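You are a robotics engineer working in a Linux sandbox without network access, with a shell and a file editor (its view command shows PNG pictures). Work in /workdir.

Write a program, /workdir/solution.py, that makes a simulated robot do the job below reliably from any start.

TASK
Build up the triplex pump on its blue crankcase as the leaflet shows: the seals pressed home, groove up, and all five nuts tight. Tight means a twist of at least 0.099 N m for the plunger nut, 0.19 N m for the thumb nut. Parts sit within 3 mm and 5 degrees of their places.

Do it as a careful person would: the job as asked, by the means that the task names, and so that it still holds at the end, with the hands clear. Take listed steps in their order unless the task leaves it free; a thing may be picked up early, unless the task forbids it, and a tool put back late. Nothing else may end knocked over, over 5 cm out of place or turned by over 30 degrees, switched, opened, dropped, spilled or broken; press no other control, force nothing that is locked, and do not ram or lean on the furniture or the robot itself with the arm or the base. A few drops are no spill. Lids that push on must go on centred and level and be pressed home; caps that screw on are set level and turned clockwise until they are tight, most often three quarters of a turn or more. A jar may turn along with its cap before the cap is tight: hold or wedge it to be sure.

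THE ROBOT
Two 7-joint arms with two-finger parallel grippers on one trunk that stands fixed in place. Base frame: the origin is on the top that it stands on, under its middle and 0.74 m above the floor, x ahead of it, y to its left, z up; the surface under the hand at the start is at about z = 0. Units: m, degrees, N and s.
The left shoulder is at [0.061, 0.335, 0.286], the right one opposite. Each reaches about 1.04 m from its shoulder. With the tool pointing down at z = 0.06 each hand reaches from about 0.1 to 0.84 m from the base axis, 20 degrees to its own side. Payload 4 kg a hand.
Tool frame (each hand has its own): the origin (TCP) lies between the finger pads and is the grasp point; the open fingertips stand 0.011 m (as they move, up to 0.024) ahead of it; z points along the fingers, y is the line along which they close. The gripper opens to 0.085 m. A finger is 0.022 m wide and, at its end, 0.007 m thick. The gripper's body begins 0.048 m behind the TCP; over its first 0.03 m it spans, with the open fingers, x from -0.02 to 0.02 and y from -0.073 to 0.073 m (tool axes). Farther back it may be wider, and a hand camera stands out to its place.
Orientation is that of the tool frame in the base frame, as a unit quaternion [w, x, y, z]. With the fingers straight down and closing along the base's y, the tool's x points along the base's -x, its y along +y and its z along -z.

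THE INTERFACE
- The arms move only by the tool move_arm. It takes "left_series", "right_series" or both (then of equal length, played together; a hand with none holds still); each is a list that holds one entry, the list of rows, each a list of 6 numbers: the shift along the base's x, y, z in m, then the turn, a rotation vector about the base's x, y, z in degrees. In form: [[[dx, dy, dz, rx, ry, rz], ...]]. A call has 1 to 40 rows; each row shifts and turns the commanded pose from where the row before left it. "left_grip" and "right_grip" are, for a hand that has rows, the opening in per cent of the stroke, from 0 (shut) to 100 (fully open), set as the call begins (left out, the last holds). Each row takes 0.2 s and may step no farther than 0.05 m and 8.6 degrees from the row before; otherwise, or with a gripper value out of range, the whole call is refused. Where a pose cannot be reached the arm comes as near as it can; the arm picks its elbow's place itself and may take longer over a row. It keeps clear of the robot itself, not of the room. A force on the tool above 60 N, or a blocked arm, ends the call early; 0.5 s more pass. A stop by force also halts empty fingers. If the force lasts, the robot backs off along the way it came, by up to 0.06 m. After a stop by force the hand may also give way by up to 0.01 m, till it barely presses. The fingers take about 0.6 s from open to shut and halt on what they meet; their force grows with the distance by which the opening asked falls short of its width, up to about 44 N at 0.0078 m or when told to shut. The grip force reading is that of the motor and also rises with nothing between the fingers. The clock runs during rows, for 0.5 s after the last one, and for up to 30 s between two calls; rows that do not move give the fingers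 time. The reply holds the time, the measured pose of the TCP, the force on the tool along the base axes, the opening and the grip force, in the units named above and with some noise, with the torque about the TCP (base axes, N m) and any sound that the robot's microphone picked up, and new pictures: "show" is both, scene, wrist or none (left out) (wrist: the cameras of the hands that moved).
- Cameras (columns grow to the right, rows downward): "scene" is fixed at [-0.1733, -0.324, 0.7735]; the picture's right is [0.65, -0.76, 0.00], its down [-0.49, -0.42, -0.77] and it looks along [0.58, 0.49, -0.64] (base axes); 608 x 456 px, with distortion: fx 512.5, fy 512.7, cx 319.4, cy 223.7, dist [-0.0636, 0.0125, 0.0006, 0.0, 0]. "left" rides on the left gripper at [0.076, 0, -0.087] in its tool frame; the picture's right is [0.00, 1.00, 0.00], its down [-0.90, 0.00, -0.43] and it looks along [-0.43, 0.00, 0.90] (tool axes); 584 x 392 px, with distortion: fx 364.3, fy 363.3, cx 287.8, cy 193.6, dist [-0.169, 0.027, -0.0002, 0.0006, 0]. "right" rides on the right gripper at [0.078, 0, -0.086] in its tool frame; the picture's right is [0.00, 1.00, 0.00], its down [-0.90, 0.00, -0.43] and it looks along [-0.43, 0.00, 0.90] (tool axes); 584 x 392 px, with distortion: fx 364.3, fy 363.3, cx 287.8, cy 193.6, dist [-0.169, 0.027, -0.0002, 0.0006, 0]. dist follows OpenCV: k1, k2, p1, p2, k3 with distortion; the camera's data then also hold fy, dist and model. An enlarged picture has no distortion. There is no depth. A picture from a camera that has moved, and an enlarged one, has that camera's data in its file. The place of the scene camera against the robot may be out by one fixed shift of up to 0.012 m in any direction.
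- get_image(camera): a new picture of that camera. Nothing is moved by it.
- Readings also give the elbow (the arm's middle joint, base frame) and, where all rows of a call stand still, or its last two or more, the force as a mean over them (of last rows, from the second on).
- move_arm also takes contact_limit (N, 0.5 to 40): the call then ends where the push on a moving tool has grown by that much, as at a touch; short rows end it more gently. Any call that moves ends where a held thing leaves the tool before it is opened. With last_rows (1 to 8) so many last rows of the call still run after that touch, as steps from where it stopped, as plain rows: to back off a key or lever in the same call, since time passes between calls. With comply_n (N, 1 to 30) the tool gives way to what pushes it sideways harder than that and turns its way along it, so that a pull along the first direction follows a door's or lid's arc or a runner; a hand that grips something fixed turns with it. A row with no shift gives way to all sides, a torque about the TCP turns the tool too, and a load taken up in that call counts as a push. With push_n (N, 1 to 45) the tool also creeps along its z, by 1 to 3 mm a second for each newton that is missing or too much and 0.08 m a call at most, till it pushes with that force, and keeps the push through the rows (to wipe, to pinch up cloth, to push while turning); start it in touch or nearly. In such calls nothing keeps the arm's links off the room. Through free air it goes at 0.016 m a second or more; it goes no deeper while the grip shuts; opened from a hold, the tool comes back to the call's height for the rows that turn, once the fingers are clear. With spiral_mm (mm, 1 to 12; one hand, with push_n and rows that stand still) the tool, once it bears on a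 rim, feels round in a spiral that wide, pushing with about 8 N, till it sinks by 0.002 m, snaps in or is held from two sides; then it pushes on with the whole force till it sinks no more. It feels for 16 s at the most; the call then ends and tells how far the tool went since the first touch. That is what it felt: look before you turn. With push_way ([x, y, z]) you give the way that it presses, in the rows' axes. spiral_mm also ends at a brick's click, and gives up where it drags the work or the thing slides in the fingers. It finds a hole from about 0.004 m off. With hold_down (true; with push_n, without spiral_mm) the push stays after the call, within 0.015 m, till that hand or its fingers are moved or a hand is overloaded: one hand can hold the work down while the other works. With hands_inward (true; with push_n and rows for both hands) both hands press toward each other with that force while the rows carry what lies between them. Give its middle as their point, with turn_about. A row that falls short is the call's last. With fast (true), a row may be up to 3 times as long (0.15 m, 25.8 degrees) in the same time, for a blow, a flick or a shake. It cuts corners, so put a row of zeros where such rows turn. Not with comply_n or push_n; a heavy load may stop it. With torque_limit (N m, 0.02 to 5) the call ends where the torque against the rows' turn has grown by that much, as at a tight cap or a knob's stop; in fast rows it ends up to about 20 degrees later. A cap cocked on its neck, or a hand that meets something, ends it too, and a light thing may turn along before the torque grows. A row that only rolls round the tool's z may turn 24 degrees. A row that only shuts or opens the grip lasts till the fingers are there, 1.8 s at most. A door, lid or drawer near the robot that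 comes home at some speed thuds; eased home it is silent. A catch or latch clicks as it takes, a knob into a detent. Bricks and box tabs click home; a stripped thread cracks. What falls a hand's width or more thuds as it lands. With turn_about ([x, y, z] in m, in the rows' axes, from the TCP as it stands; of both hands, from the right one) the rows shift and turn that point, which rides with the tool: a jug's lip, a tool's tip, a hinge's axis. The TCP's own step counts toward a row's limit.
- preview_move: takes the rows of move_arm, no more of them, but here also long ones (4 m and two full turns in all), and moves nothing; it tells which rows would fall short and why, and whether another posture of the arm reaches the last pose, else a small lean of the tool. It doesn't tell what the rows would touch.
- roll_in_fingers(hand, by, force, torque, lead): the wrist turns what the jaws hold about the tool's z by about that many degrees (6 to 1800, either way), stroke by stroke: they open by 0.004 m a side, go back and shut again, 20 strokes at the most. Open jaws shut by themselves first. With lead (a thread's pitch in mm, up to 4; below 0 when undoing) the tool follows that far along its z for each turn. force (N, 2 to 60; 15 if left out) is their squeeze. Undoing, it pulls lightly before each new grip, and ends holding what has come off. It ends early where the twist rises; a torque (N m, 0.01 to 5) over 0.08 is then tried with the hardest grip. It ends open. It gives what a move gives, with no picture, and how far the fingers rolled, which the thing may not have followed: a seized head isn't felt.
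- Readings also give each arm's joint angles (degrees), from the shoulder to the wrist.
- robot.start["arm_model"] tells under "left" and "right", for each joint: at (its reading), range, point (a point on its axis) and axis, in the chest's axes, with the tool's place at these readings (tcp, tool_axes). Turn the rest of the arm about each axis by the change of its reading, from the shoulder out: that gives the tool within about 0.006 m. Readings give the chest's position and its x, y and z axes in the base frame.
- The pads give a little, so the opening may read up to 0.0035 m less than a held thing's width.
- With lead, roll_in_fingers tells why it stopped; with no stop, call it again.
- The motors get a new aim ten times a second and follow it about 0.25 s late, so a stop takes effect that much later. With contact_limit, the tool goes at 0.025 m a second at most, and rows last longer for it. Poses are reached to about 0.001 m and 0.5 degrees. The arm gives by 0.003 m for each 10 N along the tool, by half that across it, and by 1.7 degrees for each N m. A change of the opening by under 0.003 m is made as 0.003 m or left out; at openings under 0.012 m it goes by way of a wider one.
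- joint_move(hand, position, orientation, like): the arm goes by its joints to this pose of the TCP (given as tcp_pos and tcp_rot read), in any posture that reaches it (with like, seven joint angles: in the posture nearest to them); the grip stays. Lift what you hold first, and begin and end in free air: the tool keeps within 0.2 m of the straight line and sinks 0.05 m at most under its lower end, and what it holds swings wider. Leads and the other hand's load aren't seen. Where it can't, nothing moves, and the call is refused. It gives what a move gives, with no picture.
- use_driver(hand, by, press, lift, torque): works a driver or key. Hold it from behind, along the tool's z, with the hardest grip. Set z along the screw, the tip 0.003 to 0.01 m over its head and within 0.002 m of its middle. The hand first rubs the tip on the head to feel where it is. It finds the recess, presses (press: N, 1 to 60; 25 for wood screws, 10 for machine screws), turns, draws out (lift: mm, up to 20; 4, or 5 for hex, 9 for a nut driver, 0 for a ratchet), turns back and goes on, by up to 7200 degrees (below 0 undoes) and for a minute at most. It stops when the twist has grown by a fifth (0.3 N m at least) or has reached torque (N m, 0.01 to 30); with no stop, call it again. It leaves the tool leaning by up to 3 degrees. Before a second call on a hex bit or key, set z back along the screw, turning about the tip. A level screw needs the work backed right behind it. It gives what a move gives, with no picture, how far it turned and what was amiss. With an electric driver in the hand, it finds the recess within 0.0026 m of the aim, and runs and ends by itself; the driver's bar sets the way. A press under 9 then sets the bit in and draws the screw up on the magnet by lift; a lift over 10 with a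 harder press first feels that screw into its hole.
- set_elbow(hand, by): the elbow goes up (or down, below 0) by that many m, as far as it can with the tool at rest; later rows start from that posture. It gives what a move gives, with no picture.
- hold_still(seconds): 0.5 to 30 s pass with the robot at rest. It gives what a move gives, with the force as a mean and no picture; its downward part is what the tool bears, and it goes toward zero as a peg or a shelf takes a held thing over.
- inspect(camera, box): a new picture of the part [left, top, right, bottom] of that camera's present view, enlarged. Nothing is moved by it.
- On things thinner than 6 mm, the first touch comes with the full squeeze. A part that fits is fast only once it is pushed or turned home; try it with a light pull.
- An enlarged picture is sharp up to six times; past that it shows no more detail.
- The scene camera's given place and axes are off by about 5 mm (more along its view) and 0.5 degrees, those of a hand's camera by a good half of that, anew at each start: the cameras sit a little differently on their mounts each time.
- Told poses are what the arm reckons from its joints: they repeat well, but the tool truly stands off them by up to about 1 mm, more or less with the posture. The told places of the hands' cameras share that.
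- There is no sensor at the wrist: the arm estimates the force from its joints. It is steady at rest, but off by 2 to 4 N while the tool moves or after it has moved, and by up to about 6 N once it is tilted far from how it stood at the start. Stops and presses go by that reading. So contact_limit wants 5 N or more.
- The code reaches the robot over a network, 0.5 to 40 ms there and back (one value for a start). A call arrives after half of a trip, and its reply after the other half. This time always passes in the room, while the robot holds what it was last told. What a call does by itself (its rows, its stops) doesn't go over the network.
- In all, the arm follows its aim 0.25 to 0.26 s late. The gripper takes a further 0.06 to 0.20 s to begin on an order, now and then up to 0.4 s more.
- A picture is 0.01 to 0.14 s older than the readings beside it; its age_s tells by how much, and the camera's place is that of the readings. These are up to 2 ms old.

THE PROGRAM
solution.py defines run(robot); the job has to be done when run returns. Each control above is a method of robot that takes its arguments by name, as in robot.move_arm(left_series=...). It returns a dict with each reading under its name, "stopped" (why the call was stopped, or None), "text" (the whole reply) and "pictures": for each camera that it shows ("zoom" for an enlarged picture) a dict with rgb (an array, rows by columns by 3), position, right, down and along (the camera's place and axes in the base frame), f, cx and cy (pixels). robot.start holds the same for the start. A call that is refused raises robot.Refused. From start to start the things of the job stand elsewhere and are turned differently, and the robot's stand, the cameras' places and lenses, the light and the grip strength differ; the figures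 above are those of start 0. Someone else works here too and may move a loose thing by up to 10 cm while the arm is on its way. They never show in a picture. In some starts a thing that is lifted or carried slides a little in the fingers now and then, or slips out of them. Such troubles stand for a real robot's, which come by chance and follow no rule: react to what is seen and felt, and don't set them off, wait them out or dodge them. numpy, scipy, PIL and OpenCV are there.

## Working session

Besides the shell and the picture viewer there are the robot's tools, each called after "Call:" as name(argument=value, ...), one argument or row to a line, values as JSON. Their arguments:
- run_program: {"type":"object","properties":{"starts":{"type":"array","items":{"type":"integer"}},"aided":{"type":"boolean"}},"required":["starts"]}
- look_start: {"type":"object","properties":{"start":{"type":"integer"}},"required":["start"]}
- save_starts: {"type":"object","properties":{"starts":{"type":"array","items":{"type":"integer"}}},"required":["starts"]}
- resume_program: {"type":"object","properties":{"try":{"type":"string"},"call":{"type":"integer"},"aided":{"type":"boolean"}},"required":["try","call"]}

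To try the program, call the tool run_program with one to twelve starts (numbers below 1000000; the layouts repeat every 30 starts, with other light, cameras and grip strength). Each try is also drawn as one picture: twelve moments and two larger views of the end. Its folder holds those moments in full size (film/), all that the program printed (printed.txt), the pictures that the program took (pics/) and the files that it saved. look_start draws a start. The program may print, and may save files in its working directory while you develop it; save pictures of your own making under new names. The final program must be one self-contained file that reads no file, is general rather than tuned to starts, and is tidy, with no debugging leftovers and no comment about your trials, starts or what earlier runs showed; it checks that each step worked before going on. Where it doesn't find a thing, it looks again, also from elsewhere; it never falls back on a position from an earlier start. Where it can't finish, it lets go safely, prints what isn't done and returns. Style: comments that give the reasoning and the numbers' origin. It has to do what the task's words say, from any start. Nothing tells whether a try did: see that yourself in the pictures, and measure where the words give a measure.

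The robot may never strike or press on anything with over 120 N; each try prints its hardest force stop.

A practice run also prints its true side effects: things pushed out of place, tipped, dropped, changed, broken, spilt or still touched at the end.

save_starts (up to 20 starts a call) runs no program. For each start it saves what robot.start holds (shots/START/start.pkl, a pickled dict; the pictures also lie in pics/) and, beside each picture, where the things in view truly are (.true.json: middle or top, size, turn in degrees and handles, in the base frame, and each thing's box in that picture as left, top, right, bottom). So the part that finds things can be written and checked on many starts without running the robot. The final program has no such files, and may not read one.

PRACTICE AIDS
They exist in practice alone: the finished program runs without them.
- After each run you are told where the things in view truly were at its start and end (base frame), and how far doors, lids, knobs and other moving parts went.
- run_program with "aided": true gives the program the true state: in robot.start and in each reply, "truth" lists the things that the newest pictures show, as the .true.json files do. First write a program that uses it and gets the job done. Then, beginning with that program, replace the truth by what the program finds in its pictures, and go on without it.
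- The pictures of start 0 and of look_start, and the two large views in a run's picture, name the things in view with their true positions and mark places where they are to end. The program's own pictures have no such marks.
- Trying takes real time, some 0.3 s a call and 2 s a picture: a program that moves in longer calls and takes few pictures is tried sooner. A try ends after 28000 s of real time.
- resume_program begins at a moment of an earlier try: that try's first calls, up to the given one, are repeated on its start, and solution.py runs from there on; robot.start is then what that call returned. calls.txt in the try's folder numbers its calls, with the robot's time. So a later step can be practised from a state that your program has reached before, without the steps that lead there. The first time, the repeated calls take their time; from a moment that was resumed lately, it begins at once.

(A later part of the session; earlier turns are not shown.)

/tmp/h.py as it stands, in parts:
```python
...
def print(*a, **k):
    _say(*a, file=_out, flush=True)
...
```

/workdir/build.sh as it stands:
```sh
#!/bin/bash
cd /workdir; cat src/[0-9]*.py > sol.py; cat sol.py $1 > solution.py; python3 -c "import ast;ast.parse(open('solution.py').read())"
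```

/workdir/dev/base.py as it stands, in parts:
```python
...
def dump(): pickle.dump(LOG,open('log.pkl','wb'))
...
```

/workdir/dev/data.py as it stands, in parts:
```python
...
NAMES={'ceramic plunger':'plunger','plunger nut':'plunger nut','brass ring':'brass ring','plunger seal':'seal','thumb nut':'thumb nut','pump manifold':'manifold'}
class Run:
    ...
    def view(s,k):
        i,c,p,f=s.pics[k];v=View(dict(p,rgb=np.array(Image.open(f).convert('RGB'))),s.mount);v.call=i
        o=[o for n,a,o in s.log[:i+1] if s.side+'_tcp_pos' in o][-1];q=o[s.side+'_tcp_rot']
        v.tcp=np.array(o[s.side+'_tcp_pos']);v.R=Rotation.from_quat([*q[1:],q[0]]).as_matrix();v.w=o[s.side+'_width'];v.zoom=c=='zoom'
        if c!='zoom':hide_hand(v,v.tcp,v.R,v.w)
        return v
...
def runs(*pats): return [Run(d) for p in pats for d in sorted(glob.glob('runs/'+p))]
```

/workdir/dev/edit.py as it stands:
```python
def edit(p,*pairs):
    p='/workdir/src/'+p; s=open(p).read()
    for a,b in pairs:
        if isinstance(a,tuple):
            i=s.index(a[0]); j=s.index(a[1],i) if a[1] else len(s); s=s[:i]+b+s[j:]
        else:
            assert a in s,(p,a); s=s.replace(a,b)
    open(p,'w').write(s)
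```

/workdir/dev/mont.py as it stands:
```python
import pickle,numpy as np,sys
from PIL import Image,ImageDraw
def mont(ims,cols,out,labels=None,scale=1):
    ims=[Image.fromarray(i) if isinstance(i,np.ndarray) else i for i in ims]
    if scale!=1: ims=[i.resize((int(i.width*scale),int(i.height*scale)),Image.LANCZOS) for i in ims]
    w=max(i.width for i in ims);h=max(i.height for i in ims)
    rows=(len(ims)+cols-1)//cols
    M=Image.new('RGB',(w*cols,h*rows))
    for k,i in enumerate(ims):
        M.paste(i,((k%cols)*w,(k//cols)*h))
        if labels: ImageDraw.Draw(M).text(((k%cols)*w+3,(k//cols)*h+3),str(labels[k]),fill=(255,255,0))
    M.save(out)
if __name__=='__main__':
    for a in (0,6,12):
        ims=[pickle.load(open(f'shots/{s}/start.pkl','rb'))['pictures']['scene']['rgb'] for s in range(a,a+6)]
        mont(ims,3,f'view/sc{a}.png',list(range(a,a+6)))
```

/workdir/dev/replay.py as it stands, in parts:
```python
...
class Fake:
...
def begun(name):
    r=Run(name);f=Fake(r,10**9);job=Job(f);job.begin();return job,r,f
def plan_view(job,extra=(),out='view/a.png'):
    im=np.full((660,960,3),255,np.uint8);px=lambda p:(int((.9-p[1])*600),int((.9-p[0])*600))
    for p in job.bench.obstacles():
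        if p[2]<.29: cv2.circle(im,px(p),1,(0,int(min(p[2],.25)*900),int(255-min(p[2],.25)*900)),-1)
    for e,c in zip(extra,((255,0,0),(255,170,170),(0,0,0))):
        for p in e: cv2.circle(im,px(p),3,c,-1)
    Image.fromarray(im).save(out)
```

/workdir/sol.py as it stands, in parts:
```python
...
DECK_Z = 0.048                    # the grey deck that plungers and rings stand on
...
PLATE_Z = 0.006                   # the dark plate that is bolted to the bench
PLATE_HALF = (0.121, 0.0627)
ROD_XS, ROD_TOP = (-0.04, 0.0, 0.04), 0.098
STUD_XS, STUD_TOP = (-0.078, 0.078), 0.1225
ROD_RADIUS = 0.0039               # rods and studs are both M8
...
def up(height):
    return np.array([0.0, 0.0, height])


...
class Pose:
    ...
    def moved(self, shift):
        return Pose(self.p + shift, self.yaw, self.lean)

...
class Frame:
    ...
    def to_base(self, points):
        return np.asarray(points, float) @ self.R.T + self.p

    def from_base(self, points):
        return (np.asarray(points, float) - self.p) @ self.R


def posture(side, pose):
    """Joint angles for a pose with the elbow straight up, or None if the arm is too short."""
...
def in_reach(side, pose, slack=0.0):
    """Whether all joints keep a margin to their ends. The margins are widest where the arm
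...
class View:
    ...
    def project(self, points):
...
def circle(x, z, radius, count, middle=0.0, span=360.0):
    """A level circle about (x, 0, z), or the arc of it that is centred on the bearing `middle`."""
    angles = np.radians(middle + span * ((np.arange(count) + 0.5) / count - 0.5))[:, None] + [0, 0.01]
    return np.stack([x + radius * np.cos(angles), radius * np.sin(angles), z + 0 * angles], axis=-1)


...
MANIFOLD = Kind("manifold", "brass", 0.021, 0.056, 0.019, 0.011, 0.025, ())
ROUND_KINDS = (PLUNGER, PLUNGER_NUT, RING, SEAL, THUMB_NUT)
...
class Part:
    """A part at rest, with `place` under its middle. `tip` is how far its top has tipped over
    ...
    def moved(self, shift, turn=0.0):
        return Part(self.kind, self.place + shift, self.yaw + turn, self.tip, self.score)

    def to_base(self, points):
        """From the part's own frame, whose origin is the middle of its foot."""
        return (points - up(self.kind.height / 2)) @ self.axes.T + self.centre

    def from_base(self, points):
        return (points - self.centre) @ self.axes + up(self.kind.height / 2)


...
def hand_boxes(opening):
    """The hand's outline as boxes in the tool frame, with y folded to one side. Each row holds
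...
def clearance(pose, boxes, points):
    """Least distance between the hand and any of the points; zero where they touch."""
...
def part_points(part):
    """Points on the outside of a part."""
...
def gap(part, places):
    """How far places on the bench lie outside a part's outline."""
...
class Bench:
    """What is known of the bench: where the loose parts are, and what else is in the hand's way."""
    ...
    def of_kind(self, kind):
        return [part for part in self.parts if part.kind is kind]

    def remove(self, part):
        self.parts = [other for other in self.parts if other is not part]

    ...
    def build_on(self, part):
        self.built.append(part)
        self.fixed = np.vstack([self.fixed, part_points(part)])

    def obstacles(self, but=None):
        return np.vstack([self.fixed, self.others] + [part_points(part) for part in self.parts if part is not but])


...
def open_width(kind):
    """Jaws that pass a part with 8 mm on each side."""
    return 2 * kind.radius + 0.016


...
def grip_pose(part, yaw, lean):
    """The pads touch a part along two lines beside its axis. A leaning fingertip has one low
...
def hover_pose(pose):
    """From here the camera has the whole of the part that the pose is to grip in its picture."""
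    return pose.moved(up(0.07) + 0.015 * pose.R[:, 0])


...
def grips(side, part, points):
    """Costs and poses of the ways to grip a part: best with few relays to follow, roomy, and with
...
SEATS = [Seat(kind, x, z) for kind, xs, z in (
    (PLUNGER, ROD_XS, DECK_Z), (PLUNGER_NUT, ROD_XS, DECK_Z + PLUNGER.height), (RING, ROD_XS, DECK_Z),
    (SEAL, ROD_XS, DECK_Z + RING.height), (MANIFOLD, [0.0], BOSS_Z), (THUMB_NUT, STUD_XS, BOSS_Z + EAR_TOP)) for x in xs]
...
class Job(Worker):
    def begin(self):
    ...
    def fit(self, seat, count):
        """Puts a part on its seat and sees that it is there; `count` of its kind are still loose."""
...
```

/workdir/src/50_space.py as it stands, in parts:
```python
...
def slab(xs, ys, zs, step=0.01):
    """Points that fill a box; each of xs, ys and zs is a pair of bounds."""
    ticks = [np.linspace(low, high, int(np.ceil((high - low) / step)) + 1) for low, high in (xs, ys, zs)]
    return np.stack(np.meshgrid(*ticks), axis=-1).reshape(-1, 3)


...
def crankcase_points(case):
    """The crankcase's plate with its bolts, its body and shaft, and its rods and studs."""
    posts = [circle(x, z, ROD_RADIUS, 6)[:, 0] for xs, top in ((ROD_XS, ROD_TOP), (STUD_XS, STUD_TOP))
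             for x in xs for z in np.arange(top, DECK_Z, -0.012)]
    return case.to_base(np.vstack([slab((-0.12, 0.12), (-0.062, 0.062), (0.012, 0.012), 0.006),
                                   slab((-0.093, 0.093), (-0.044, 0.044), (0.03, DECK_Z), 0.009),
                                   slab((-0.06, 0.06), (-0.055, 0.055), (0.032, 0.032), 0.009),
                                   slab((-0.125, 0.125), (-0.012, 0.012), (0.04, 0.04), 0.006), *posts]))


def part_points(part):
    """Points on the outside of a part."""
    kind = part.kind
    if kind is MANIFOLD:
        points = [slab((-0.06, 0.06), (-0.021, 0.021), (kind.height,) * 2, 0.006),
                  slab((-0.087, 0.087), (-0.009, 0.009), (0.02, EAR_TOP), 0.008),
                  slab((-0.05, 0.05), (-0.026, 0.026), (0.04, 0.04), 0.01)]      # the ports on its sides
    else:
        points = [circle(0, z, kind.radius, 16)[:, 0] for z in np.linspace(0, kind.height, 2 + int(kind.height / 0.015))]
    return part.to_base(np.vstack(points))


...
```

```bash
cd /workdir && cat > dev/q.py <<'EOF'
from replay import *
import io,contextlib,sys
name=sys.argv[1];upto=int(sys.argv[2]);P=np.array([float(v) for v in sys.argv[3].split(',')]+[0])
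r=Run(name);f=Fake(r,upto);job=Job(f)
try:
  with contextlib.redirect_stdout(io.StringIO()):
    job.begin();todo=list(SEATS)
    while todo:
        job.bench.kinds={q.kind for q in todo};job.fit(todo[0],sum(q.kind is todo[0].kind for q in todo));del todo[0]
except End: pass
b=job.bench
print(f.k,[(p.kind.name,p.place[:2].round(3),round(p.score,2)) for p in b.parts])
part=min(b.parts,key=lambda p:np.linalg.norm(p.place-P));print(part.kind.name,part.place,job.case.from_base(part.place))
del job.robot,job.main.robot,job.spare.robot
pickle.dump((job,part),open('/tmp/job.pkl','wb'))
plan_view(job,[[part.place]])
EOF
cat > dev/q2.py <<'EOF'
from replay import *
job,part=pickle.load(open('/tmp/job.pkl','rb'));b=job.bench
K={k.name:k for k in (*ROUND_KINDS,MANIFOLD)}
for p in b.parts+b.built: p.kind=K[p.kind.name]
sets={'fixed':b.fixed,'others':b.others,'parts':np.vstack([part_points(p) for p in b.parts if p is not part])}
for side in ('right','left'):
    O=[]
    for lean in (0,8,-8,16,-16,24,-24,32,-32,-40):
        for yaw in range(0,360,10):
            q=grip_pose(part,yaw,lean);bx=hand_boxes(open_width(part.kind))
            c={k:(clearance(q,bx,v),clearance(hover_pose(q),bx,v)) for k,v in sets.items()}
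            O.append((min(min(v) for v in c.values()),yaw,lean,in_reach(side,q),in_reach(side,hover_pose(q),.5),{k:(np.array(v)*1000).round(1).tolist() for k,v in c.items()},posture(side,q)))
    O.sort(key=lambda o:-o[0])
    print(side)
    for o in O[:6]+[o for o in O if o[3] and o[4]][:5]: print(round(o[0]*1000,1),*o[1:6],None if o[6] is None else o[6].round())
EOF
python3 dev/q.py 020_start22 175 0.434,-0.104; python3 dev/q2.py
```

```text
176 [('manifold', array([ 0.593, -0.408]), 0.97), ('brass ring', array([ 0.455, -0.444]), 0.96), ('brass ring', array([ 0.616, -0.218]), 0.91), ('brass ring', array([ 0.32 , -0.252]), 0.83), ('seal', array([ 0.242, -0.267]), 0.85), ('thumb nut', array([ 0.205, -0.166]), 0.96), ('seal', array([ 0.434, -0.358]), 0.89), ('seal', array([ 0.322, -0.37 ]), 0.84), ('thumb nut', array([ 0.503, -0.13 ]), 0.96), ('plunger nut', array([ 0.435, -0.105]), 1.0)]
plunger nut [ 0.4351 -0.1054  0.    ] [ 0.0471 -0.0739  0.0002]
right
0.3 40 -32 False False {'fixed': [0.3, 37.8], 'others': [15.1, 66.8], 'parts': [22.5, 81.0]} [  33.   61.    0.   69.    3.   82. -175.]
0.3 50 -32 False False {'fixed': [0.3, 38.7], 'others': [15.1, 66.9], 'parts': [22.5, 79.0]} [  36.   60.    0.   71.    7.   81. -170.]
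0.0 0 0 True True {'fixed': [0.0, 23.5], 'others': [68.6, 100.0], 'parts': [43.7, 84.6]} [ 31.  40.   0. 108.  -0.  31. 149.]
0.0 10 0 False True {'fixed': [0.0, 24.8], 'others': [74.8, 100.0], 'parts': [38.9, 81.9]} [ 31.  40.   0. 108.  -0.  31. 159.]
0.0 20 0 False False {'fixed': [0.0, 23.4], 'others': [81.2, 100.0], 'parts': [34.5, 79.2]} [ 31.  40.   0. 108.  -0.  31. 169.]
0.0 30 0 False False {'fixed': [0.0, 26.7], 'others': [88.8, 100.0], 'parts': [30.8, 76.8]} [ 31.  40.   0. 108.  -0.  31. 179.]
0.0 0 0 True True {'fixed': [0.0, 23.5], 'others': [68.6, 100.0], 'parts': [43.7, 84.6]} [ 31.  40.   0. 108.  -0.  31. 149.]
0.0 60 0 True True {'fixed': [0.0, 27.0], 'others': [89.0, 100.0], 'parts': [29.0, 71.6]} [  31.   40.    0.  108.   -0.   31. -151.]
0.0 70 0 True True {'fixed': [0.0, 17.9], 'others': [81.4, 100.0], 'parts': [30.1, 70.8]} [  31.   40.    0.  108.   -0.   31. -141.]
0.0 80 0 True True {'fixed': [0.0, 11.6], 'others': [74.9, 100.0], 'parts': [28.8, 70.2]} [  31.   40.    0.  108.   -0.   31. -131.]
0.0 90 0 True True {'fixed': [0.0, 14.1], 'others': [68.5, 100.0], 'parts': [28.1, 68.7]} [  31.   40.    0.  108.   -0.   31. -121.]
left
0.3 40 -32 True True {'fixed': [0.3, 37.8], 'others': [15.1, 66.8], 'parts': [22.5, 81.0]} [ 33.  60.   0.  71. -34.  64. 127.]
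0.3 50 -32 True True {'fixed': [0.3, 38.7], 'others': [15.1, 66.9], 'parts': [22.5, 79.0]} [ 32.  57.   0.  79. -39.  56. 124.]
0.0 0 0 True True {'fixed': [0.0, 23.5], 'others': [68.6, 100.0], 'parts': [43.7, 84.6]} [ 49.  53.   0.  78.   0.  50. 131.]
0.0 10 0 True True {'fixed': [0.0, 24.8], 'others': [74.8, 100.0], 'parts': [38.9, 81.9]} [ 49.  53.   0.  78.   0.  50. 121.]
0.0 20 0 True True {'fixed': [0.0, 23.4], 'others': [81.2, 100.0], 'parts': [34.5, 79.2]} [ 49.  53.   0.  78.   0.  50. 111.]
0.0 30 0 True True {'fixed': [0.0, 26.7], 'others': [88.8, 100.0], 'parts': [30.8, 76.8]} [ 49.  53.   0.  78.   0.  50. 101.]
0.3 40 -32 True True {'fixed': [0.3, 37.8], 'others': [15.1, 66.8], 'parts': [22.5, 81.0]} [ 33.  60.   0.  71. -34.  64. 127.]
0.3 50 -32 True True {'fixed': [0.3, 38.7], 'others': [15.1, 66.9], 'parts': [22.5, 79.0]} [ 32.  57.   0.  79. -39.  56. 124.]
0.0 0 0 True True {'fixed': [0.0, 23.5], 'others': [68.6, 100.0], 'parts': [43.7, 84.6]} [ 49.  53.   0.  78.   0.  50. 131.]
0.0 10 0 True True {'fixed': [0.0, 24.8], 'others': [74.8, 100.0], 'parts': [38.9, 81.9]} [ 49.  53.   0.  78.   0.  50. 121.]
0.0 20 0 True True {'fixed': [0.0, 23.4], 'others': [81.2, 100.0], 'parts': [34.5, 79.2]} [ 49.  53.   0.  78.   0.  50. 111.]
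```

View /workdir/view/a.png

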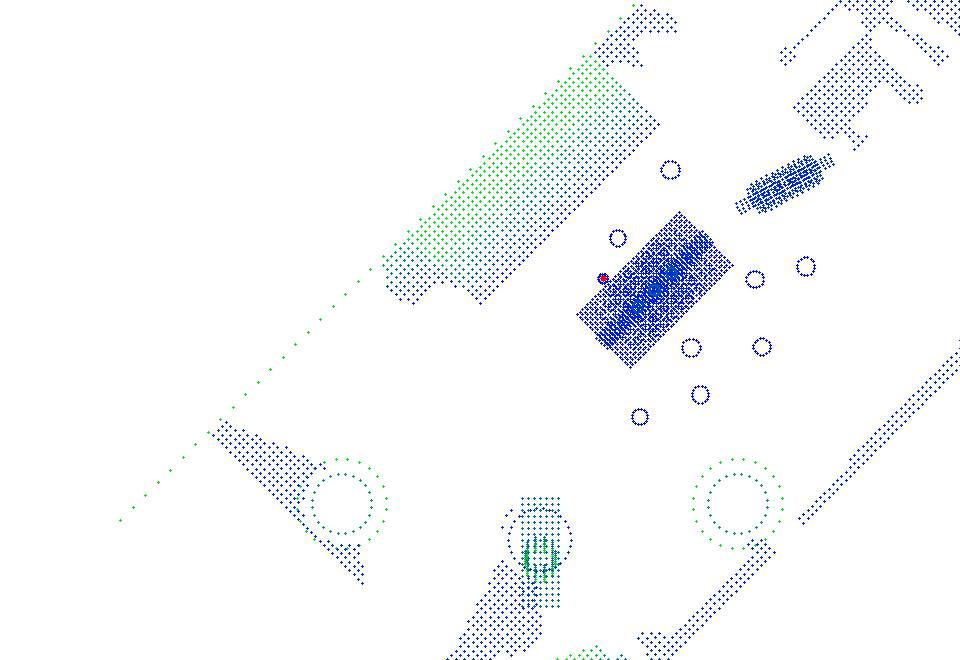

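```bash
cd /workdir && cat > dev/q3.py <<'EOF'
from data import *
r=Run('020_start22')
ims=[]
for k in (1,2,3,4):
    v=r.view(k);c=v.project(r.case.p+up(.03));x,y=c.astype(int)
    im=cv2.resize(v.rgb,None,fx=2,fy=2,interpolation=cv2.INTER_CUBIC)
    im=np.clip((im/255.)**.6*255,0,255).astype(np.uint8)
    for X in (-.12,-.1,.1,.12):
        for Y in (-.06,-.05,-.04,.04,.05,.06):
            p=v.project(r.case.to_base([X,Y,.006]))*2+.5;cv2.circle(im,(int(p[0]),int(p[1])),1,(255,0,0),-1)
    ims.append(im[60:720,230:930])
Image.fromarray(np.vstack([np.hstack(ims[:2]),np.hstack(ims[2:])])).save('/tmp/q.png')
EOF
python3 dev/q3.py
```

```text
(no output)
```

View /tmp/q.png

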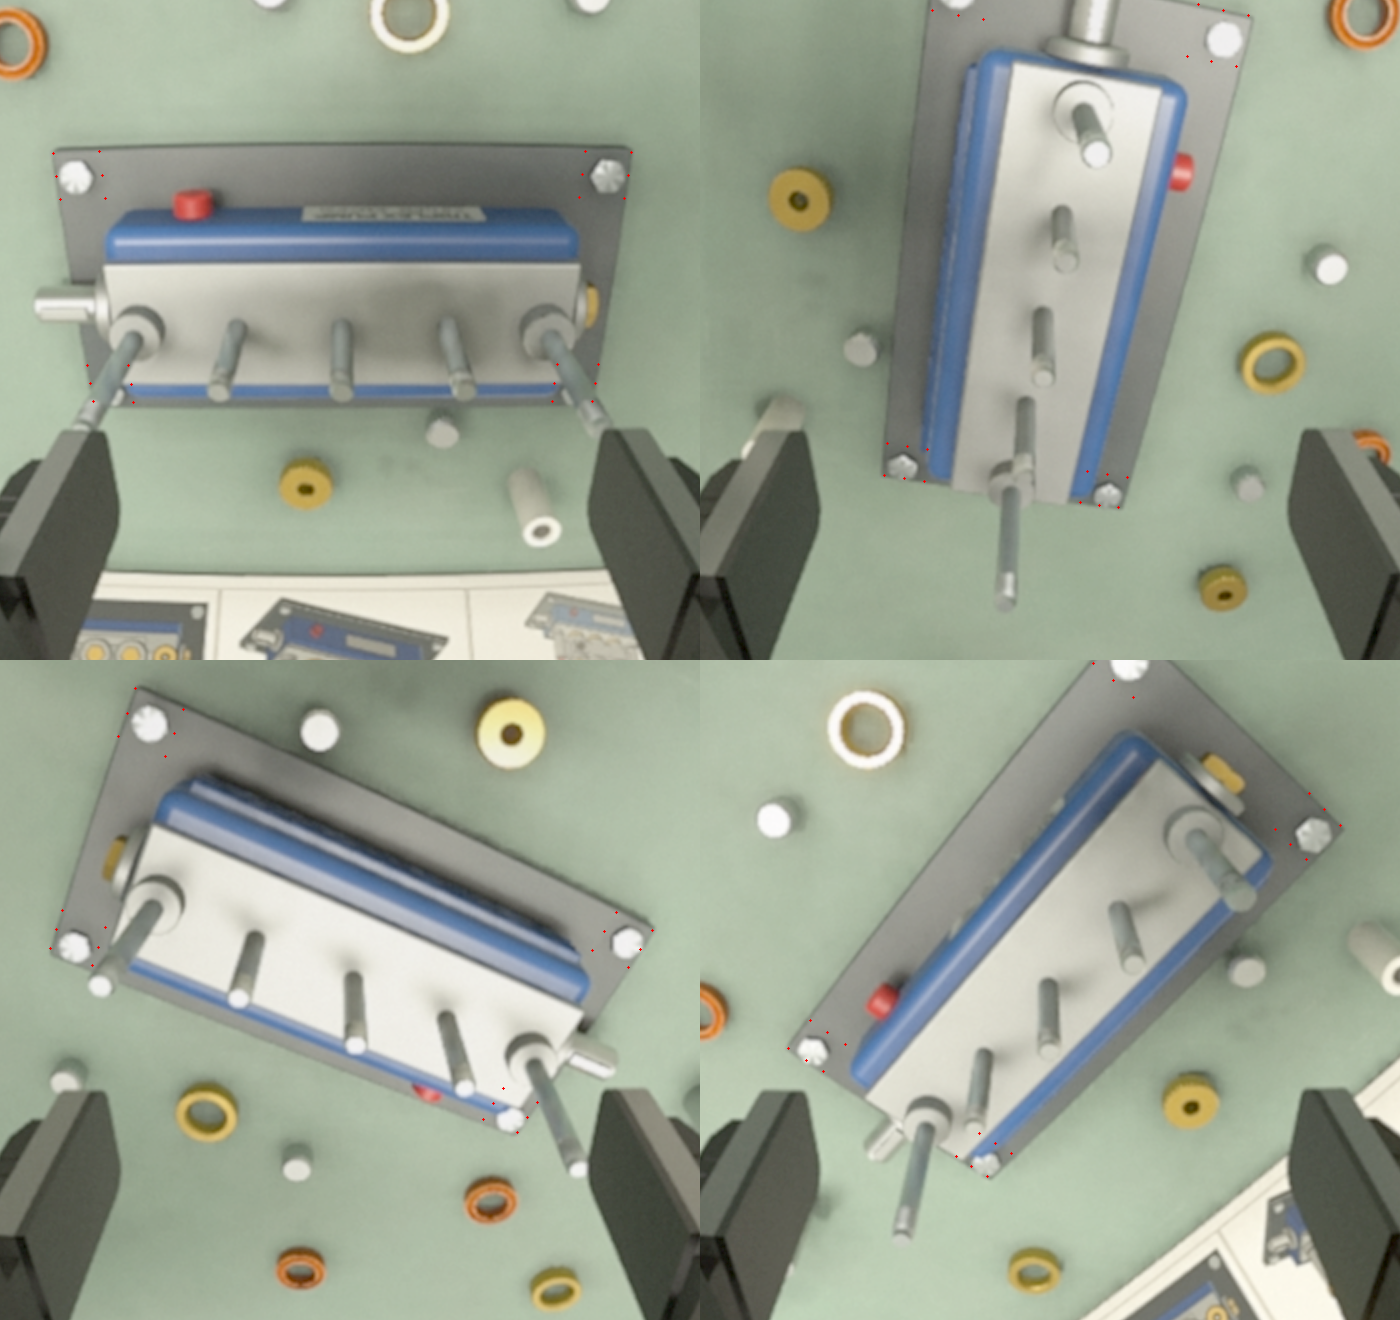

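```bash
cd /workdir && cat > dev/e.py <<'EOF'
from edit import edit
edit('50_space.py',(("    posts = [circle(x, z, ROD_RADIUS, 6)","def part_points(part):"),'''    posts = [circle(x, z, ROD_RADIUS, 6)[:, 0] for xs, top in ((ROD_XS, ROD_TOP), (STUD_XS, STUD_TOP))
             for x in xs for z in np.arange(top, DECK_Z, -0.012)]
    bolts = [circle(x, 0.012, 0.007, 8)[:, 0] + [0, y, 0] for x in (-0.11, 0.11) for y in (-0.05, 0.05)]
    return case.to_base(np.vstack([slab(*[(-half, half) for half in PLATE_HALF], (PLATE_Z, PLATE_Z), 0.006),
                                   slab((-0.093, 0.093), (-0.044, 0.044), (0.03, DECK_Z), 0.009),
                                   slab((-0.068, 0.068), (-0.053, 0.053), (0.032, 0.032), 0.009),
                                   slab((-0.125, 0.125), (-0.012, 0.012), (0.04, 0.04), 0.006), *posts, *bolts]))


'''))
EOF
python3 dev/e.py; ./build.sh dev/harness.py
cat > dev/t37.py <<'EOF'
# saves the state after begin() of logged runs, one per layout
from replay import *
import io,contextlib,os
os.makedirs('states',exist_ok=True)
for d in sorted(glob.glob('runs/01[5789]_*')+glob.glob('runs/02*')):
    n=int(d.split('start')[1])%30
    if os.path.exists(f'states/{n}.pkl'): continue
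    try:
        with contextlib.redirect_stdout(io.StringIO()): job,r,f=begun(d)
    except End: print(d,'diverges'); continue
    del job.robot,job.main.robot,job.spare.robot;job.main.reply=job.spare.reply=None
    T={}
    for _,a,o in r.log[:f.k+1]:
        for t in o.get('truth',[]): T[(t['name'],*np.round(t['centre'][:2],2))]=t
    pickle.dump((job,list(T.values())),open(f'states/{n}.pkl','wb'))
    miss=[(t['name'],t['centre'][:2]) for t in T.values() if t['name'] in NAMES and not any(p.kind.name==NAMES[t['name']] and np.hypot(*(p.place-t['centre'])[:2])<.006 for p in job.bench.parts)]
    extra=[(p.kind.name,p.place[:2].round(3),round(p.score,2)) for p in job.bench.parts if not any(t['name'] in NAMES and p.kind.name==NAMES[t['name']] and np.hypot(*(p.place-t['centre'])[:2])<.006 for t in T.values())]
    print(d,len(job.bench.parts),'miss',miss,'extra',extra)
EOF
time python3 dev/t37.py
```

```text
runs/015_start1 15 miss [] extra []
runs/015_start16 15 miss [] extra []
runs/015_start2 15 miss [] extra []
runs/015_start8 15 miss [] extra []
runs/017_start12 15 miss [] extra []
runs/017_start17 15 miss [] extra []
runs/017_start3 15 miss [] extra []
runs/017_start5 16 miss [] extra [('plunger nut', array([-0.019,  0.322]), 0.54)]
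runs/018_start20 16 miss [] extra [('plunger nut', array([-0.012, -0.349]), 0.66)]
runs/018_start4 16 miss [] extra [('plunger nut', array([-0.004, -0.34 ]), 0.68)]
runs/018_start6 16 miss [] extra [('plunger nut', array([-0.022,  0.318]), 0.63)]
runs/018_start7 16 miss [] extra [('plunger nut', array([-0.02,  0.32]), 0.64)]
runs/019_start10 15 miss [] extra []
runs/019_start22 15 miss [] extra []
runs/019_start24 15 miss [] extra []
runs/019_start9 16 miss [] extra [('plunger nut', array([-0.021,  0.319]), 0.55)]
runs/020_start0 16 miss [] extra [('plunger nut', array([-0.021,  0.319]), 0.62)]
runs/020_start11 16 miss [] extra [('plunger nut', array([-0.019,  0.319]), 0.55)]
runs/020_start13 15 miss [] extra []
runs/020_start14 16 miss [] extra [('plunger nut', array([-0.022,  0.319]), 0.57)]
runs/020_start25 15 miss [] extra []
runs/020_start27 15 miss [] extra []
runs/020_start28 15 miss [] extra []
real	1m55.555s
user	2m7.090s
sys	0m2.506s
```

```bash
cd /workdir && cat > dev/t38.py <<'EOF'
# how often a part has no grip: at its own place, and moved by up to 10 cm
from replay import *
from multiprocessing import Pool
K={k.name:k for k in (*ROUND_KINDS,MANIFOLD)}
N=int(sys.argv[1])
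def state(n):
    job,T=pickle.load(open(f'states/{n}.pkl','rb'));b=job.bench
    for p in b.parts: p.kind=K[p.kind.name]
    b.parts=[p for p in b.parts if p.score>.7];return job,b
def one(n):
    job,b=state(n);rng=np.random.default_rng(n);out=[];cnt=0
    b.fixed=Bench(job.case).fixed
    for k,seat in enumerate(SEATS):
        P=b.of_kind(seat.kind)
        if not P: continue
        part=P[0];pts=b.obstacles(part)
        low=pts[pts[:,2]<.06]
        for j in range(N+1):
            while True:
                a=rng.uniform(0,6.283);d=rng.uniform(.03,.1)*(j>0);q=part.moved(d*np.array([np.cos(a),np.sin(a),0]),rng.uniform(-40,40)*(j>0))
                if j==0 or gap(q,low*[1,1,0]).min()>.003: break
            cnt+=1
            if not grips(job.main.side,q,pts):
                sp=bool(grips(job.spare.side,q,pts))
                out.append((n,q.kind.name,'own' if j==0 else 'moved','spare' if sp else 'NONE',q.place[:2].round(3),job.case.from_base(q.place)[:2].round(3)))
        b.remove(part);b.build_on(Part(seat.kind,job.case.to_base([seat.x,0,seat.z]),job.along))
    return cnt,out
if __name__=='__main__':
    R=Pool(2).map(one,sorted(int(f[7:-4]) for f in glob.glob('states/*.pkl')))
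    O=[o for c,x in R for o in x];print(sum(c for c,x in R),'cases; spare',sum(o[3]=='spare' for o in O),'none',sum(o[3]=='NONE' for o in O))
    for o in O:
        if o[3]=='NONE' or o[2]=='own': print(*o)
EOF
time python3 dev/t38.py 4
```

```text
1675 cases; spare 27 none 14
2 plunger nut moved NONE [0.228 0.335] [0.066 0.082]
3 plunger nut moved NONE [0.286 0.223] [0.003 0.074]
3 plunger nut moved NONE [0.101 0.403] [0.182 0.26 ]
3 plunger nut moved NONE [0.074 0.321] [0.1   0.287]
4 plunger moved NONE [ 0.096 -0.323] [0.186 0.271]
4 thumb nut moved NONE [ 0.032 -0.26 ] [0.275 0.271]
6 plunger nut moved NONE [0.108 0.392] [0.222 0.252]
7 seal moved NONE [ 0.37  -0.187] [-0.358 -0.007]
11 manifold moved NONE [ 0.505 -0.009] [-0.18  -0.143]
13 thumb nut moved NONE [0.099 0.402] [0.183 0.261]
16 plunger moved NONE [ 0.521 -0.059] [-0.029 -0.215]
16 plunger own spare [ 0.024 -0.114] [0.282 0.176]
16 brass ring own spare [ 0.245 -0.23 ] [0.045 0.101]
16 manifold moved NONE [ 0.687 -0.217] [-0.258 -0.221]
22 plunger moved NONE [ 0.072 -0.269] [0.188 0.298]
27 thumb nut own spare [ 0.142 -0.316] [0.107 0.284]
28 plunger nut moved NONE [ 0.089 -0.324] [0.137 0.326]
real	0m45.765s
user	1m22.198s
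sys	0m6.546s
```

```bash
cd /workdir && sed -n 168,215p runs/020_start27/debug.txt | cut -c1-210; tail -42 runs/020_start27/debug.txt | head -16 | cut -c1-250
```

```text
   #176 move_ r1 t919.0 p[ 0.1637 -0.0622  0.0268] F[0.2 0.4 1.7] Tz-0.13 w0.032 q[ 61  35 -11 128  14  26 -14] 
   #177 move_ r3 t920.1 p[ 0.1639 -0.062   0.0771] F[-0.6  0.  -1.1] Tz0.03 w0.032 q[ 58  27 -14 126  11  36 -11] 
   #178 move_ r7 t922.1 p[ 0.1683 -0.0496  0.0986] F[ 0.1 -0.6 -0.3] Tz0.03 w0.032 q[ 56  21 -16 130  11  30 -10] 
identify plunger nut 0/0:85/118~0 90/87:-5/92~11 180/-0:16/155~22 90/-98:-12/124~6
pick plunger nut [ 0.1641 -0.065   0.    ] 0 0 pose 250.0 0.0
   #181 move_ r16 t927.0 p[ 0.1642 -0.0651  0.0279] F[-0.7  0.   1.8] Tz-0.09 w0.032 q[ 63  32  -7 136  17  13 -16] 
   #182 move_ r1 t927.9 p[ 0.1642 -0.0651  0.0278] F[-0.6  0.   1.9] Tz-0.08 w0.016 q[ 63  32  -7 136  17  13 -16] 
   #183 move_ r3 t929.0 p[ 0.1642 -0.0648  0.0677] F[ 0.1 -1.5 -0.1] Tz-0.09 w0.016 q[ 58  25 -13 134  14  22 -13] 
   #184 move_ r22 t933.9 p[ 0.3897 -0.1625  0.1628] F[ 0.9 -1.   0.9] Tz-0.07 w0.016 q[ 34  19   9 114  -4  48 -67] 
hold plunger nut [ 0.0803 -0.     21.2999] 0.1 slid [-0.1447 -0.8342 -0.3683] 0.7 share 0.58
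   #187 move_ r26 t938.7 p[ 0.3887 -0.1623  0.123 ] F[ 0.1 -1.2  0.3] Tz-0.02 w0.016 q[ 33  23   8 117  -5  40 -66] stopped in row 21 (right hand): the force on the tool changed by as much as was asked; the com
lowered plunger nut 0.04 high 0.6
   #188 move_ r2 t955.9 p[ 0.39   -0.1636  0.1204] F[ 3.2 -1.5  4.7] Tz-0.1 w0.016 q[ 31  24   7 116  -7  41 -64]  the right tool went since the first touch: [0.0013, -0.0012, -0.0024]
   #189 move_ r9 t957.6 p[ 0.3891 -0.1633  0.1182] F[ 1.1 -1.3  0.5] Tz-0.05 w0.0157 q[ 31  24   8 117  -7  40 -64] stopped in row 6 (right hand): the force on the tool changed by as much as was asked; the comm
lowered plunger nut 0.04 high -4.2
   #190 move_ r1 t958.5 p[ 0.3871 -0.1628  0.1186] F[ 0.1 -1.3  0.6] Tz-0.03 w0.0317 q[ 32  24   8 117  -7  40 -65] 
   #191 move_ r1 t959.3 p[ 0.3877 -0.1617  0.1237] F[ 0.3 -1.   0.7] Tz-0.11 w0.0317 q[ 33  23   8 117  -5  41 -66] 
   #192 roll_ r t961.6 p[ 0.3877 -0.1616  0.1237] F[ 0.7 -1.1  0.6] Tz-0.1 w0.0 q[ 33  23   8 117  -5  41 -67] the jaws are shut, and hold nothing fingers rolled: 0.0 strokes: 0
TROUBLE the plunger nut does not get tight
   #193 move_ r1 t962.7 p[ 0.3877 -0.1616  0.1236] F[ 0.2 -0.8  0.6] Tz-0.1 w0.032 q[ 33  23   8 117  -5  41 -67] 
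   #194 move_ r3 t963.8 p[ 0.388  -0.162   0.1852] F[-2.1 -0.3  0.7] Tz-0.07 w0.032 q[ 34  17   9 112  -4  52 -68] 
   #195 move_ r17 t968.4 p[ 0.4231 -0.129   0.1905] F[-0.8  0.8  1.5] Tz-0.08 w0.0851 q[ 26  36 -10  83   9  82   6] 
seen plunger nut 0.04 [-1.3083  1.2522  2.6696] 14 0.13
   #198 move_ r15 t972.2 p[ 0.4015 -0.2154  0.3104] F[-0.1  0.3  0.6] Tz-0.06 w0.0851 q[-37  17 -41  98 -19  76 107] 
   #200 move_ r24 t977.9 p[ 0.4487 -0.0811  0.3098] F[-0.8 -2.4 -0.3] Tz0.11 w0.0851 q[-86 -53 -83  85 -30  78 -49] 
   #202 set_e r t981.6 p[ 0.4488 -0.0807  0.3097] F[-0.3 -1.3  2.1] Tz0.04 w0.0851 q[-115  -23 -156   86   22   73  -95] 
   #203 move_ r15 t985.1 p[ 0.4141 -0.1919  0.3599] F[-1.  -0.5 -0.1] Tz-0.07 w0.0851 q[-137  -11 -148   86   -6   85   10] 
   #204 joint r t992.7 p[ 0.4134 -0.1919  0.3596] F[-1.2 -2.   0.4] Tz-0.04 w0.0851 q[19  9 -2 87  0 84  0] 
   #205 move_ r12 t996.2 p[ 0.2314 -0.2659  0.0926] F[-1.5  0.5  0.4] Tz-0.01 w0.032 q[ 20  26   0 131   0  47   0] 
identify plunger nut 0/-0:-40/112~64 90/91:43/84~0 180/0:-3/144~32 90/-163:-3/139~26
   #208 move_ r14 t1000.2 p[ 0.2118 -0.2462  0.0892] F[-1.  -1.3  0.8] Tz-0.03 w0.032 q[ 49  32 -15 133  30  52   1] 
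identify plunger nut 0/0:-21/106~37 90/91:63/114~0 180/0:-23/137~22 90/-93:31/145~7
pick plunger nut [ 0.2134 -0.2706  0.    ] 90 91 pose 270.8146917991129 35.0
   #211 move_ r15 t1004.7 p[ 0.2136 -0.2588  0.0282] F[ 1.2 -0.2  1. ] Tz-0.13 w0.032 q[ 51  43 -10 136  38  40  -8] 
   #212 move_ r1 t1005.6 p[ 0.2137 -0.2588  0.0283] F[ 1.3 -0.3  1.2] Tz-0.12 w0.016 q[ 51  43 -10 136  38  40  -8] 
   #213 move_ r3 t1006.7 p[ 0.2138 -0.2592  0.0686] F[ 0.3 -0.1 -0.4] Tz-0.15 w0.016 q[ 49  36 -13 135  34  47  -2] 
   #214 move_ r28 t1013.4 p[0.3405 0.0158 0.0631] F[ 0.2 -3.5 -0.8] Tz0.11 w0.016 q[ 100   66   41   85   10   68 -125] 
   #215 move_ r3 t1014.5 p[0.34   0.0162 0.0379] F[ 0.2 -1.7 -0.3] Tz0.04 w0.016 q[ 100   69   40   84    9   66 -126] 
   #216 move_ r21 t1018.0 p[0.3398 0.0161 0.0235] F[-1.3 -2.4  1.1] Tz0.16 w0.016 q[  99   71   40   84    8   66 -127] stopped in row 15 (right hand): the force on the tool changed by as much as was asked; the
set down [ 0.3537  0.0003 -0.0001] 0 131 lean -54.84695877185342 [-0.6506  0.4078  0.5468]
   #217 move_ r1 t1019.1 p[0.3398 0.0161 0.0234] F[-1.3 -2.5  0.6] Tz0.17 w0.032 q[  99   71   40   84    8   66 -127] 
   #218 move_ r3 t1020.2 p[0.3409 0.0158 0.0736] F[-0.1 -2.2 -0.4] Tz0.15 w0.032 q[ 100   65   41   85   10   68 -125] 
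   #219 set_e r t1021.8 p[0.3405 0.0161 0.0736] F[-1.  -0.8 -1.3] Tz0.12 w0.032 q[  89   60   19   85   28   73 -140] 
   #220 move_ r21 t1026.6 p[0.3628 0.0113 0.0976] F[ 0.  -1.2 -0.2] Tz-0.04 w0.032 q[ 23  41 -39 100  33  51 -27] 
identify plunger nut 0/0:87/117~0 90/35:-24/91~10 180/-0:8/156~17 90/-41:-1/92~0
pick plunger nut [0.3563 0.001  0.    ] 0 0 pose 230.0 0.0
   #223 move_ r16 t1031.3 p[0.3556 0.0008 0.0277] F[-1.3  1.1  1.1] Tz0.13 w0.032 q[ 27  47 -33 106  38  40 -32] 
   #224 move_ r1 t1032.4 p[0.3556 0.0008 0.0277] F[-1.2  0.8  1. ] Tz0.11 w0.016 q[ 27  47 -33 106  38  40 -32] 
   #460 move_ l3 t2056.3 p[ 0.2329 -0.0812  0.0799] F[-1.   0.3 -1.8] Tz0.0 w0.0425 q[ 60  42  21 105 -54  60 -34] 
   #461 move_ l18 t2060.4 p[0.2749 0.017  0.3603] F[ 1.1 -0.2  0.2] Tz-0.12 w0.0425 q[69  9 17 87 -3 85  3] 
   #462 joint l t2062.1 p[0.275  0.0174 0.3602] F[ 0.9 -0.3  0.3] Tz-0.14 w0.0425 q[57  9  2 87 -1 84  1] 
   #463 move_ l1 t2062.8 p[0.2749 0.0173 0.3601] F[ 1.  -0.4  0.3] Tz-0.14 w0.0425 q[57  9  3 87 -1 84  1] 
   #464 move_ l1 t2063.5 p[0.2749 0.0174 0.3601] F[ 0.9 -0.6  0.3] Tz-0.13 w0.0425 q[57  9  3 87 -1 84  1] 
   #465 joint l t2067.1 p[ 0.2167 -0.0597  0.9859] F[-1.2  0.7 -1.1] Tz0.11 w0.0425 q[ 66 -15  -1  62  -2  28   1] 
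   #466 joint r t2070.6 p[ 0.414  -0.1923  0.3605] F[-0.5 -0.2  2.4] Tz0.01 w0.0848 q[21  9  0 86  0 84  0] 
   #467 move_ r13 t2074.1 p[ 0.2338 -0.0717  0.1004] F[-0.7  0.6  2.5] Tz0.01 w0.0419 q[ 44  22 -15 128  10  32  -6] 
identify thumb nut 0/-1:139/164~1 90/65:-46/145~36 180/-1:57/226~16 90/179:-35/134~0
pick thumb nut [ 0.2286 -0.0845  0.    ] 0 -1 pose 240.0 0.0
   #470 move_ r16 t2079.1 p[ 0.2288 -0.0845  0.0312] F[0.2 0.6 1.7] Tz-0.02 w0.0419 q[ 49  32  -8 134  16  16 -11] 
   #471 move_ r1 t2080.2 p[ 0.2287 -0.0846  0.0311] F[0.4 0.5 1.8] Tz-0.03 w0.0252 q[ 49  32  -8 134  16  16 -11] 
   #472 move_ r3 t2081.3 p[ 0.2286 -0.0842  0.0716] F[-0.3  0.8  0.4] Tz-0.14 w0.0252 q[ 45  25 -13 132  13  24  -8] 
   #473 move_ r21 t2086.1 p[ 0.3625 -0.1357  0.1658] F[0.  0.2 0.1] Tz0.09 w0.0252 q[ 36  17   4 115  -2  48 -76] 
hold thumb nut [ 0.159  -0.     24.0996] 0.2 slid [-0.2482 -0.7906 -0.9723] 0.1 share 0.67
   #476 move_ r18 t2089.2 p[ 0.3617 -0.1355  0.1474] F[-1.5 -0.6  2.7] Tz0.03 w0.0252 q[ 36  19   4 117  -2  44 -75] stopped in row 13 (right hand): the force on the tool changed by as much as was asked; the commanded pose now 
```

```bash
cd /workdir && cat > dev/t39.py <<'EOF'
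from data import *
for r in runs(*sys.argv[1:]):
    s=r.side;out=[]
    for i,(n,a,o) in enumerate(r.log):
        if 'spiral_mm' in a:
            p0,p1,p2,p3=(np.array(r.log[i+k][2].get(s+'_tcp_pos',[0,0,0])) for k in (-1,0,1,2))
            def tr(k):
                o=r.log[i+k][2];T=[t for t in o.get('truth',[]) if t['name'] in NAMES and np.hypot(*(np.array(t['centre'])-p0)[:2])<.012 and t['centre'][2]>.085]
                T.sort(key=lambda t:-t['centre'][2]);return f"{T[0]['foot_top_z'][0]*1000:.0f}/{T[0]['tilt']}" if T else '-'
            out.append(f"{o['t']-r.log[i-1][2]['t']:.0f}s d{np.hypot(*(p1-p0)[:2])*1000:.1f},{(p1-p0)[2]*1000:.1f},{(p2-p1)[2]*1000:.1f} w{o[s+'_width']*1000:.0f} [{tr(-1)} {tr(0)} {tr(1)} {tr(2)}]")
    print(r.d[5:],'F',max(o.get(s+'_finger_force',0) for n,a,o in r.log));print('   '+'\n   '.join(out))
EOF
python3 dev/t39.py '020_*' | cut -c1-100 | paste - - | column -t -s$'\t'
```

```text
bash: column: command not found
```

```bash
cd /workdir && python3 dev/t39.py '020_*' | cut -c1-70 | paste - - - | expand -t 60
```

```text
020_start0 F 44.5                                              17s d0.5,-1.0,-0.9 w16 [95/0 95/0 95/0 95/0]                7s d0.2,-0.3,0.0 w16 [95/0 95/0 95/0 95/0]
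   7s d0.4,-0.4,0.0 w16 [95/0 95/0 95/0 95/0]                  17s d0.8,-1.2,0.0 w25 [116/0 116/0 116/0 116/0]             17s d0.9,-0.5,-0.2 w26 [116/0 116/1 116/0 116/0]
020_start10 F 26.8                                             8s d0.2,-0.7,-0.4 w16 [95/0 95/0 95/0 95/0]                 7s d0.4,-0.5,-0.4 w16 [95/0 95/0 95/0 95/0]
   7s d0.5,-0.7,-0.1 w16 [95/0 95/0 95/0 95/0]                 8s d0.4,-1.0,0.1 w26 [116/0 116/0 116/0 116/0]              8s d0.9,-1.0,0.0 w25 [116/0 116/0 116/0 116/0]
020_start11 F 28.6                                             8s d0.8,-0.5,0.0 w16 [95/0 95/0 95/0 95/0]                  7s d0.5,-0.5,-0.1 w16 [95/0 95/0 95/0 95/0]
   7s d0.6,-0.4,0.0 w16 [95/0 95/0 95/0 95/0]                  7s d0.4,-0.8,0.0 w26 [116/0 116/0 116/0 116/0]              8s d0.6,-1.0,-1.2 w25 [116/0 116/0 116/0 116/0]
020_start13 F 25.5                                             7s d0.4,-0.5,0.0 w16 [95/0 95/0 95/0 95/0]                  17s d0.5,-2.3,-8.3 w16 [95/0 95/0 95/0 95/0]
   8s d0.5,-0.7,-0.3 w16 [95/0 95/0 95/0 95/0]                 17s d0.4,-2.1,-4.4 w25 [116/0 116/0 116/0 116/0]            8s d0.9,-1.2,-0.3 w25 [116/0 116/0 116/0 116/0]
020_start14 F 33.6                                             7s d0.4,-0.4,0.0 w16 [95/0 95/0 95/0 95/0]                  7s d0.4,-0.5,0.0 w16 [95/0 95/0 95/0 95/0]
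   7s d0.6,-0.6,-0.9 w16 [95/0 95/0 95/0 95/0]                 17s d1.6,-0.8,-0.1 w42 [88/0 88/0 88/0 88/0]                8s d0.5,-1.4,0.1 w25 [116/0 116/0 116/0 116/0]
   8s d0.5,-0.9,-0.4 w25 [116/0 116/0 116/0 116/0]          020_start16 F 28.7                                             7s d0.9,-1.0,-0.1 w16 [95/0 95/0 95/0 95/0]
   7s d0.5,-0.5,-0.2 w16 [95/0 95/0 95/0 95/0]                 7s d0.3,-0.5,0.0 w16 [95/0 95/0 95/0 95/0]                  8s d0.4,-0.9,-0.4 w25 [116/0 116/0 116/0 116/0]
   7s d0.9,-1.1,-0.6 w25 [116/0 116/0 116/0 116/0]          020_start22 F 37.4                                             17s d0.6,-0.9,-0.2 w16 [95/0 95/0 95/0 95/0]
   17s d0.4,-1.2,-0.1 w16 [95/0 95/0 95/0 95/0]             020_start24 F 38.5                                             8s d0.4,-0.5,0.0 w16 [95/0 95/0 95/0 95/0]
   17s d0.4,-1.0,-0.2 w16 [95/0 95/0 95/0 95/0]                7s d0.4,-0.2,0.0 w16 [95/0 95/0 95/0 95/0]                  17s d0.5,-1.6,-0.2 w26 [116/0 116/0 116/0 116/0]
   7s d0.4,-0.5,0.0 w25 [116/0 116/0 116/0 116/0]           020_start25 F 26.4                                             8s d0.4,-0.5,-0.1 w16 [95/0 95/0 95/0 95/0]
   7s d0.5,-0.7,0.0 w16 [95/0 95/0 95/0 95/0]                  7s d0.6,-0.8,-0.1 w16 [95/0 95/0 95/0 95/0]                 8s d0.4,-0.7,0.0 w25 [116/0 116/0 116/0 116/0]
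   8s d0.8,-0.8,-0.4 w26 [116/0 116/0 116/0 116/0]          020_start27 F 29.6                                             8s d0.4,-1.0,0.1 w16 [95/0 95/0 95/0 95/0]
   8s d0.1,-0.9,-0.2 w16 [95/0 95/0 95/0 95/0]                 17s d1.8,-2.6,-2.2 w16 [95/0 95/0 97/0 -]                   8s d0.3,-1.2,-0.2 w16 [95/0 95/0 95/0 95/0]
   8s d0.6,-1.3,0.1 w25 [116/0 116/0 116/0 116/0]              17s d1.5,-3.4,-15.1 w25 [116/0 116/0 116/0 116/0]        020_start28 F 30.6
   17s d0.7,-1.6,-9.3 w16 [95/0 95/0 95/0 95/0]                8s d0.4,-0.6,0.0 w16 [95/0 95/0 95/0 95/0]                  7s d0.2,-0.5,0.0 w16 [95/0 95/0 95/0 95/0]
   8s d0.6,-0.9,-0.1 w25 [116/0 116/0 116/0 116/0]             8s d0.4,-0.5,-0.1 w25 [116/0 116/0 116/0 116/0]          020_start9 F 31.8
   11s d0.9,-0.9,0.0 w16 [95/0 95/0 95/0 95/0]                 7s d0.4,-0.3,-0.1 w16 [95/0 95/0 95/0 95/0]                 7s d0.2,-0.4,-0.1 w16 [95/0 95/0 95/0 95/0]
   8s d0.5,-0.8,0.0 w26 [116/0 116/0 116/0 116/0]              7s d0.7,-0.8,-0.8 w25 [116/0 116/0 116/0 116/0]          
```

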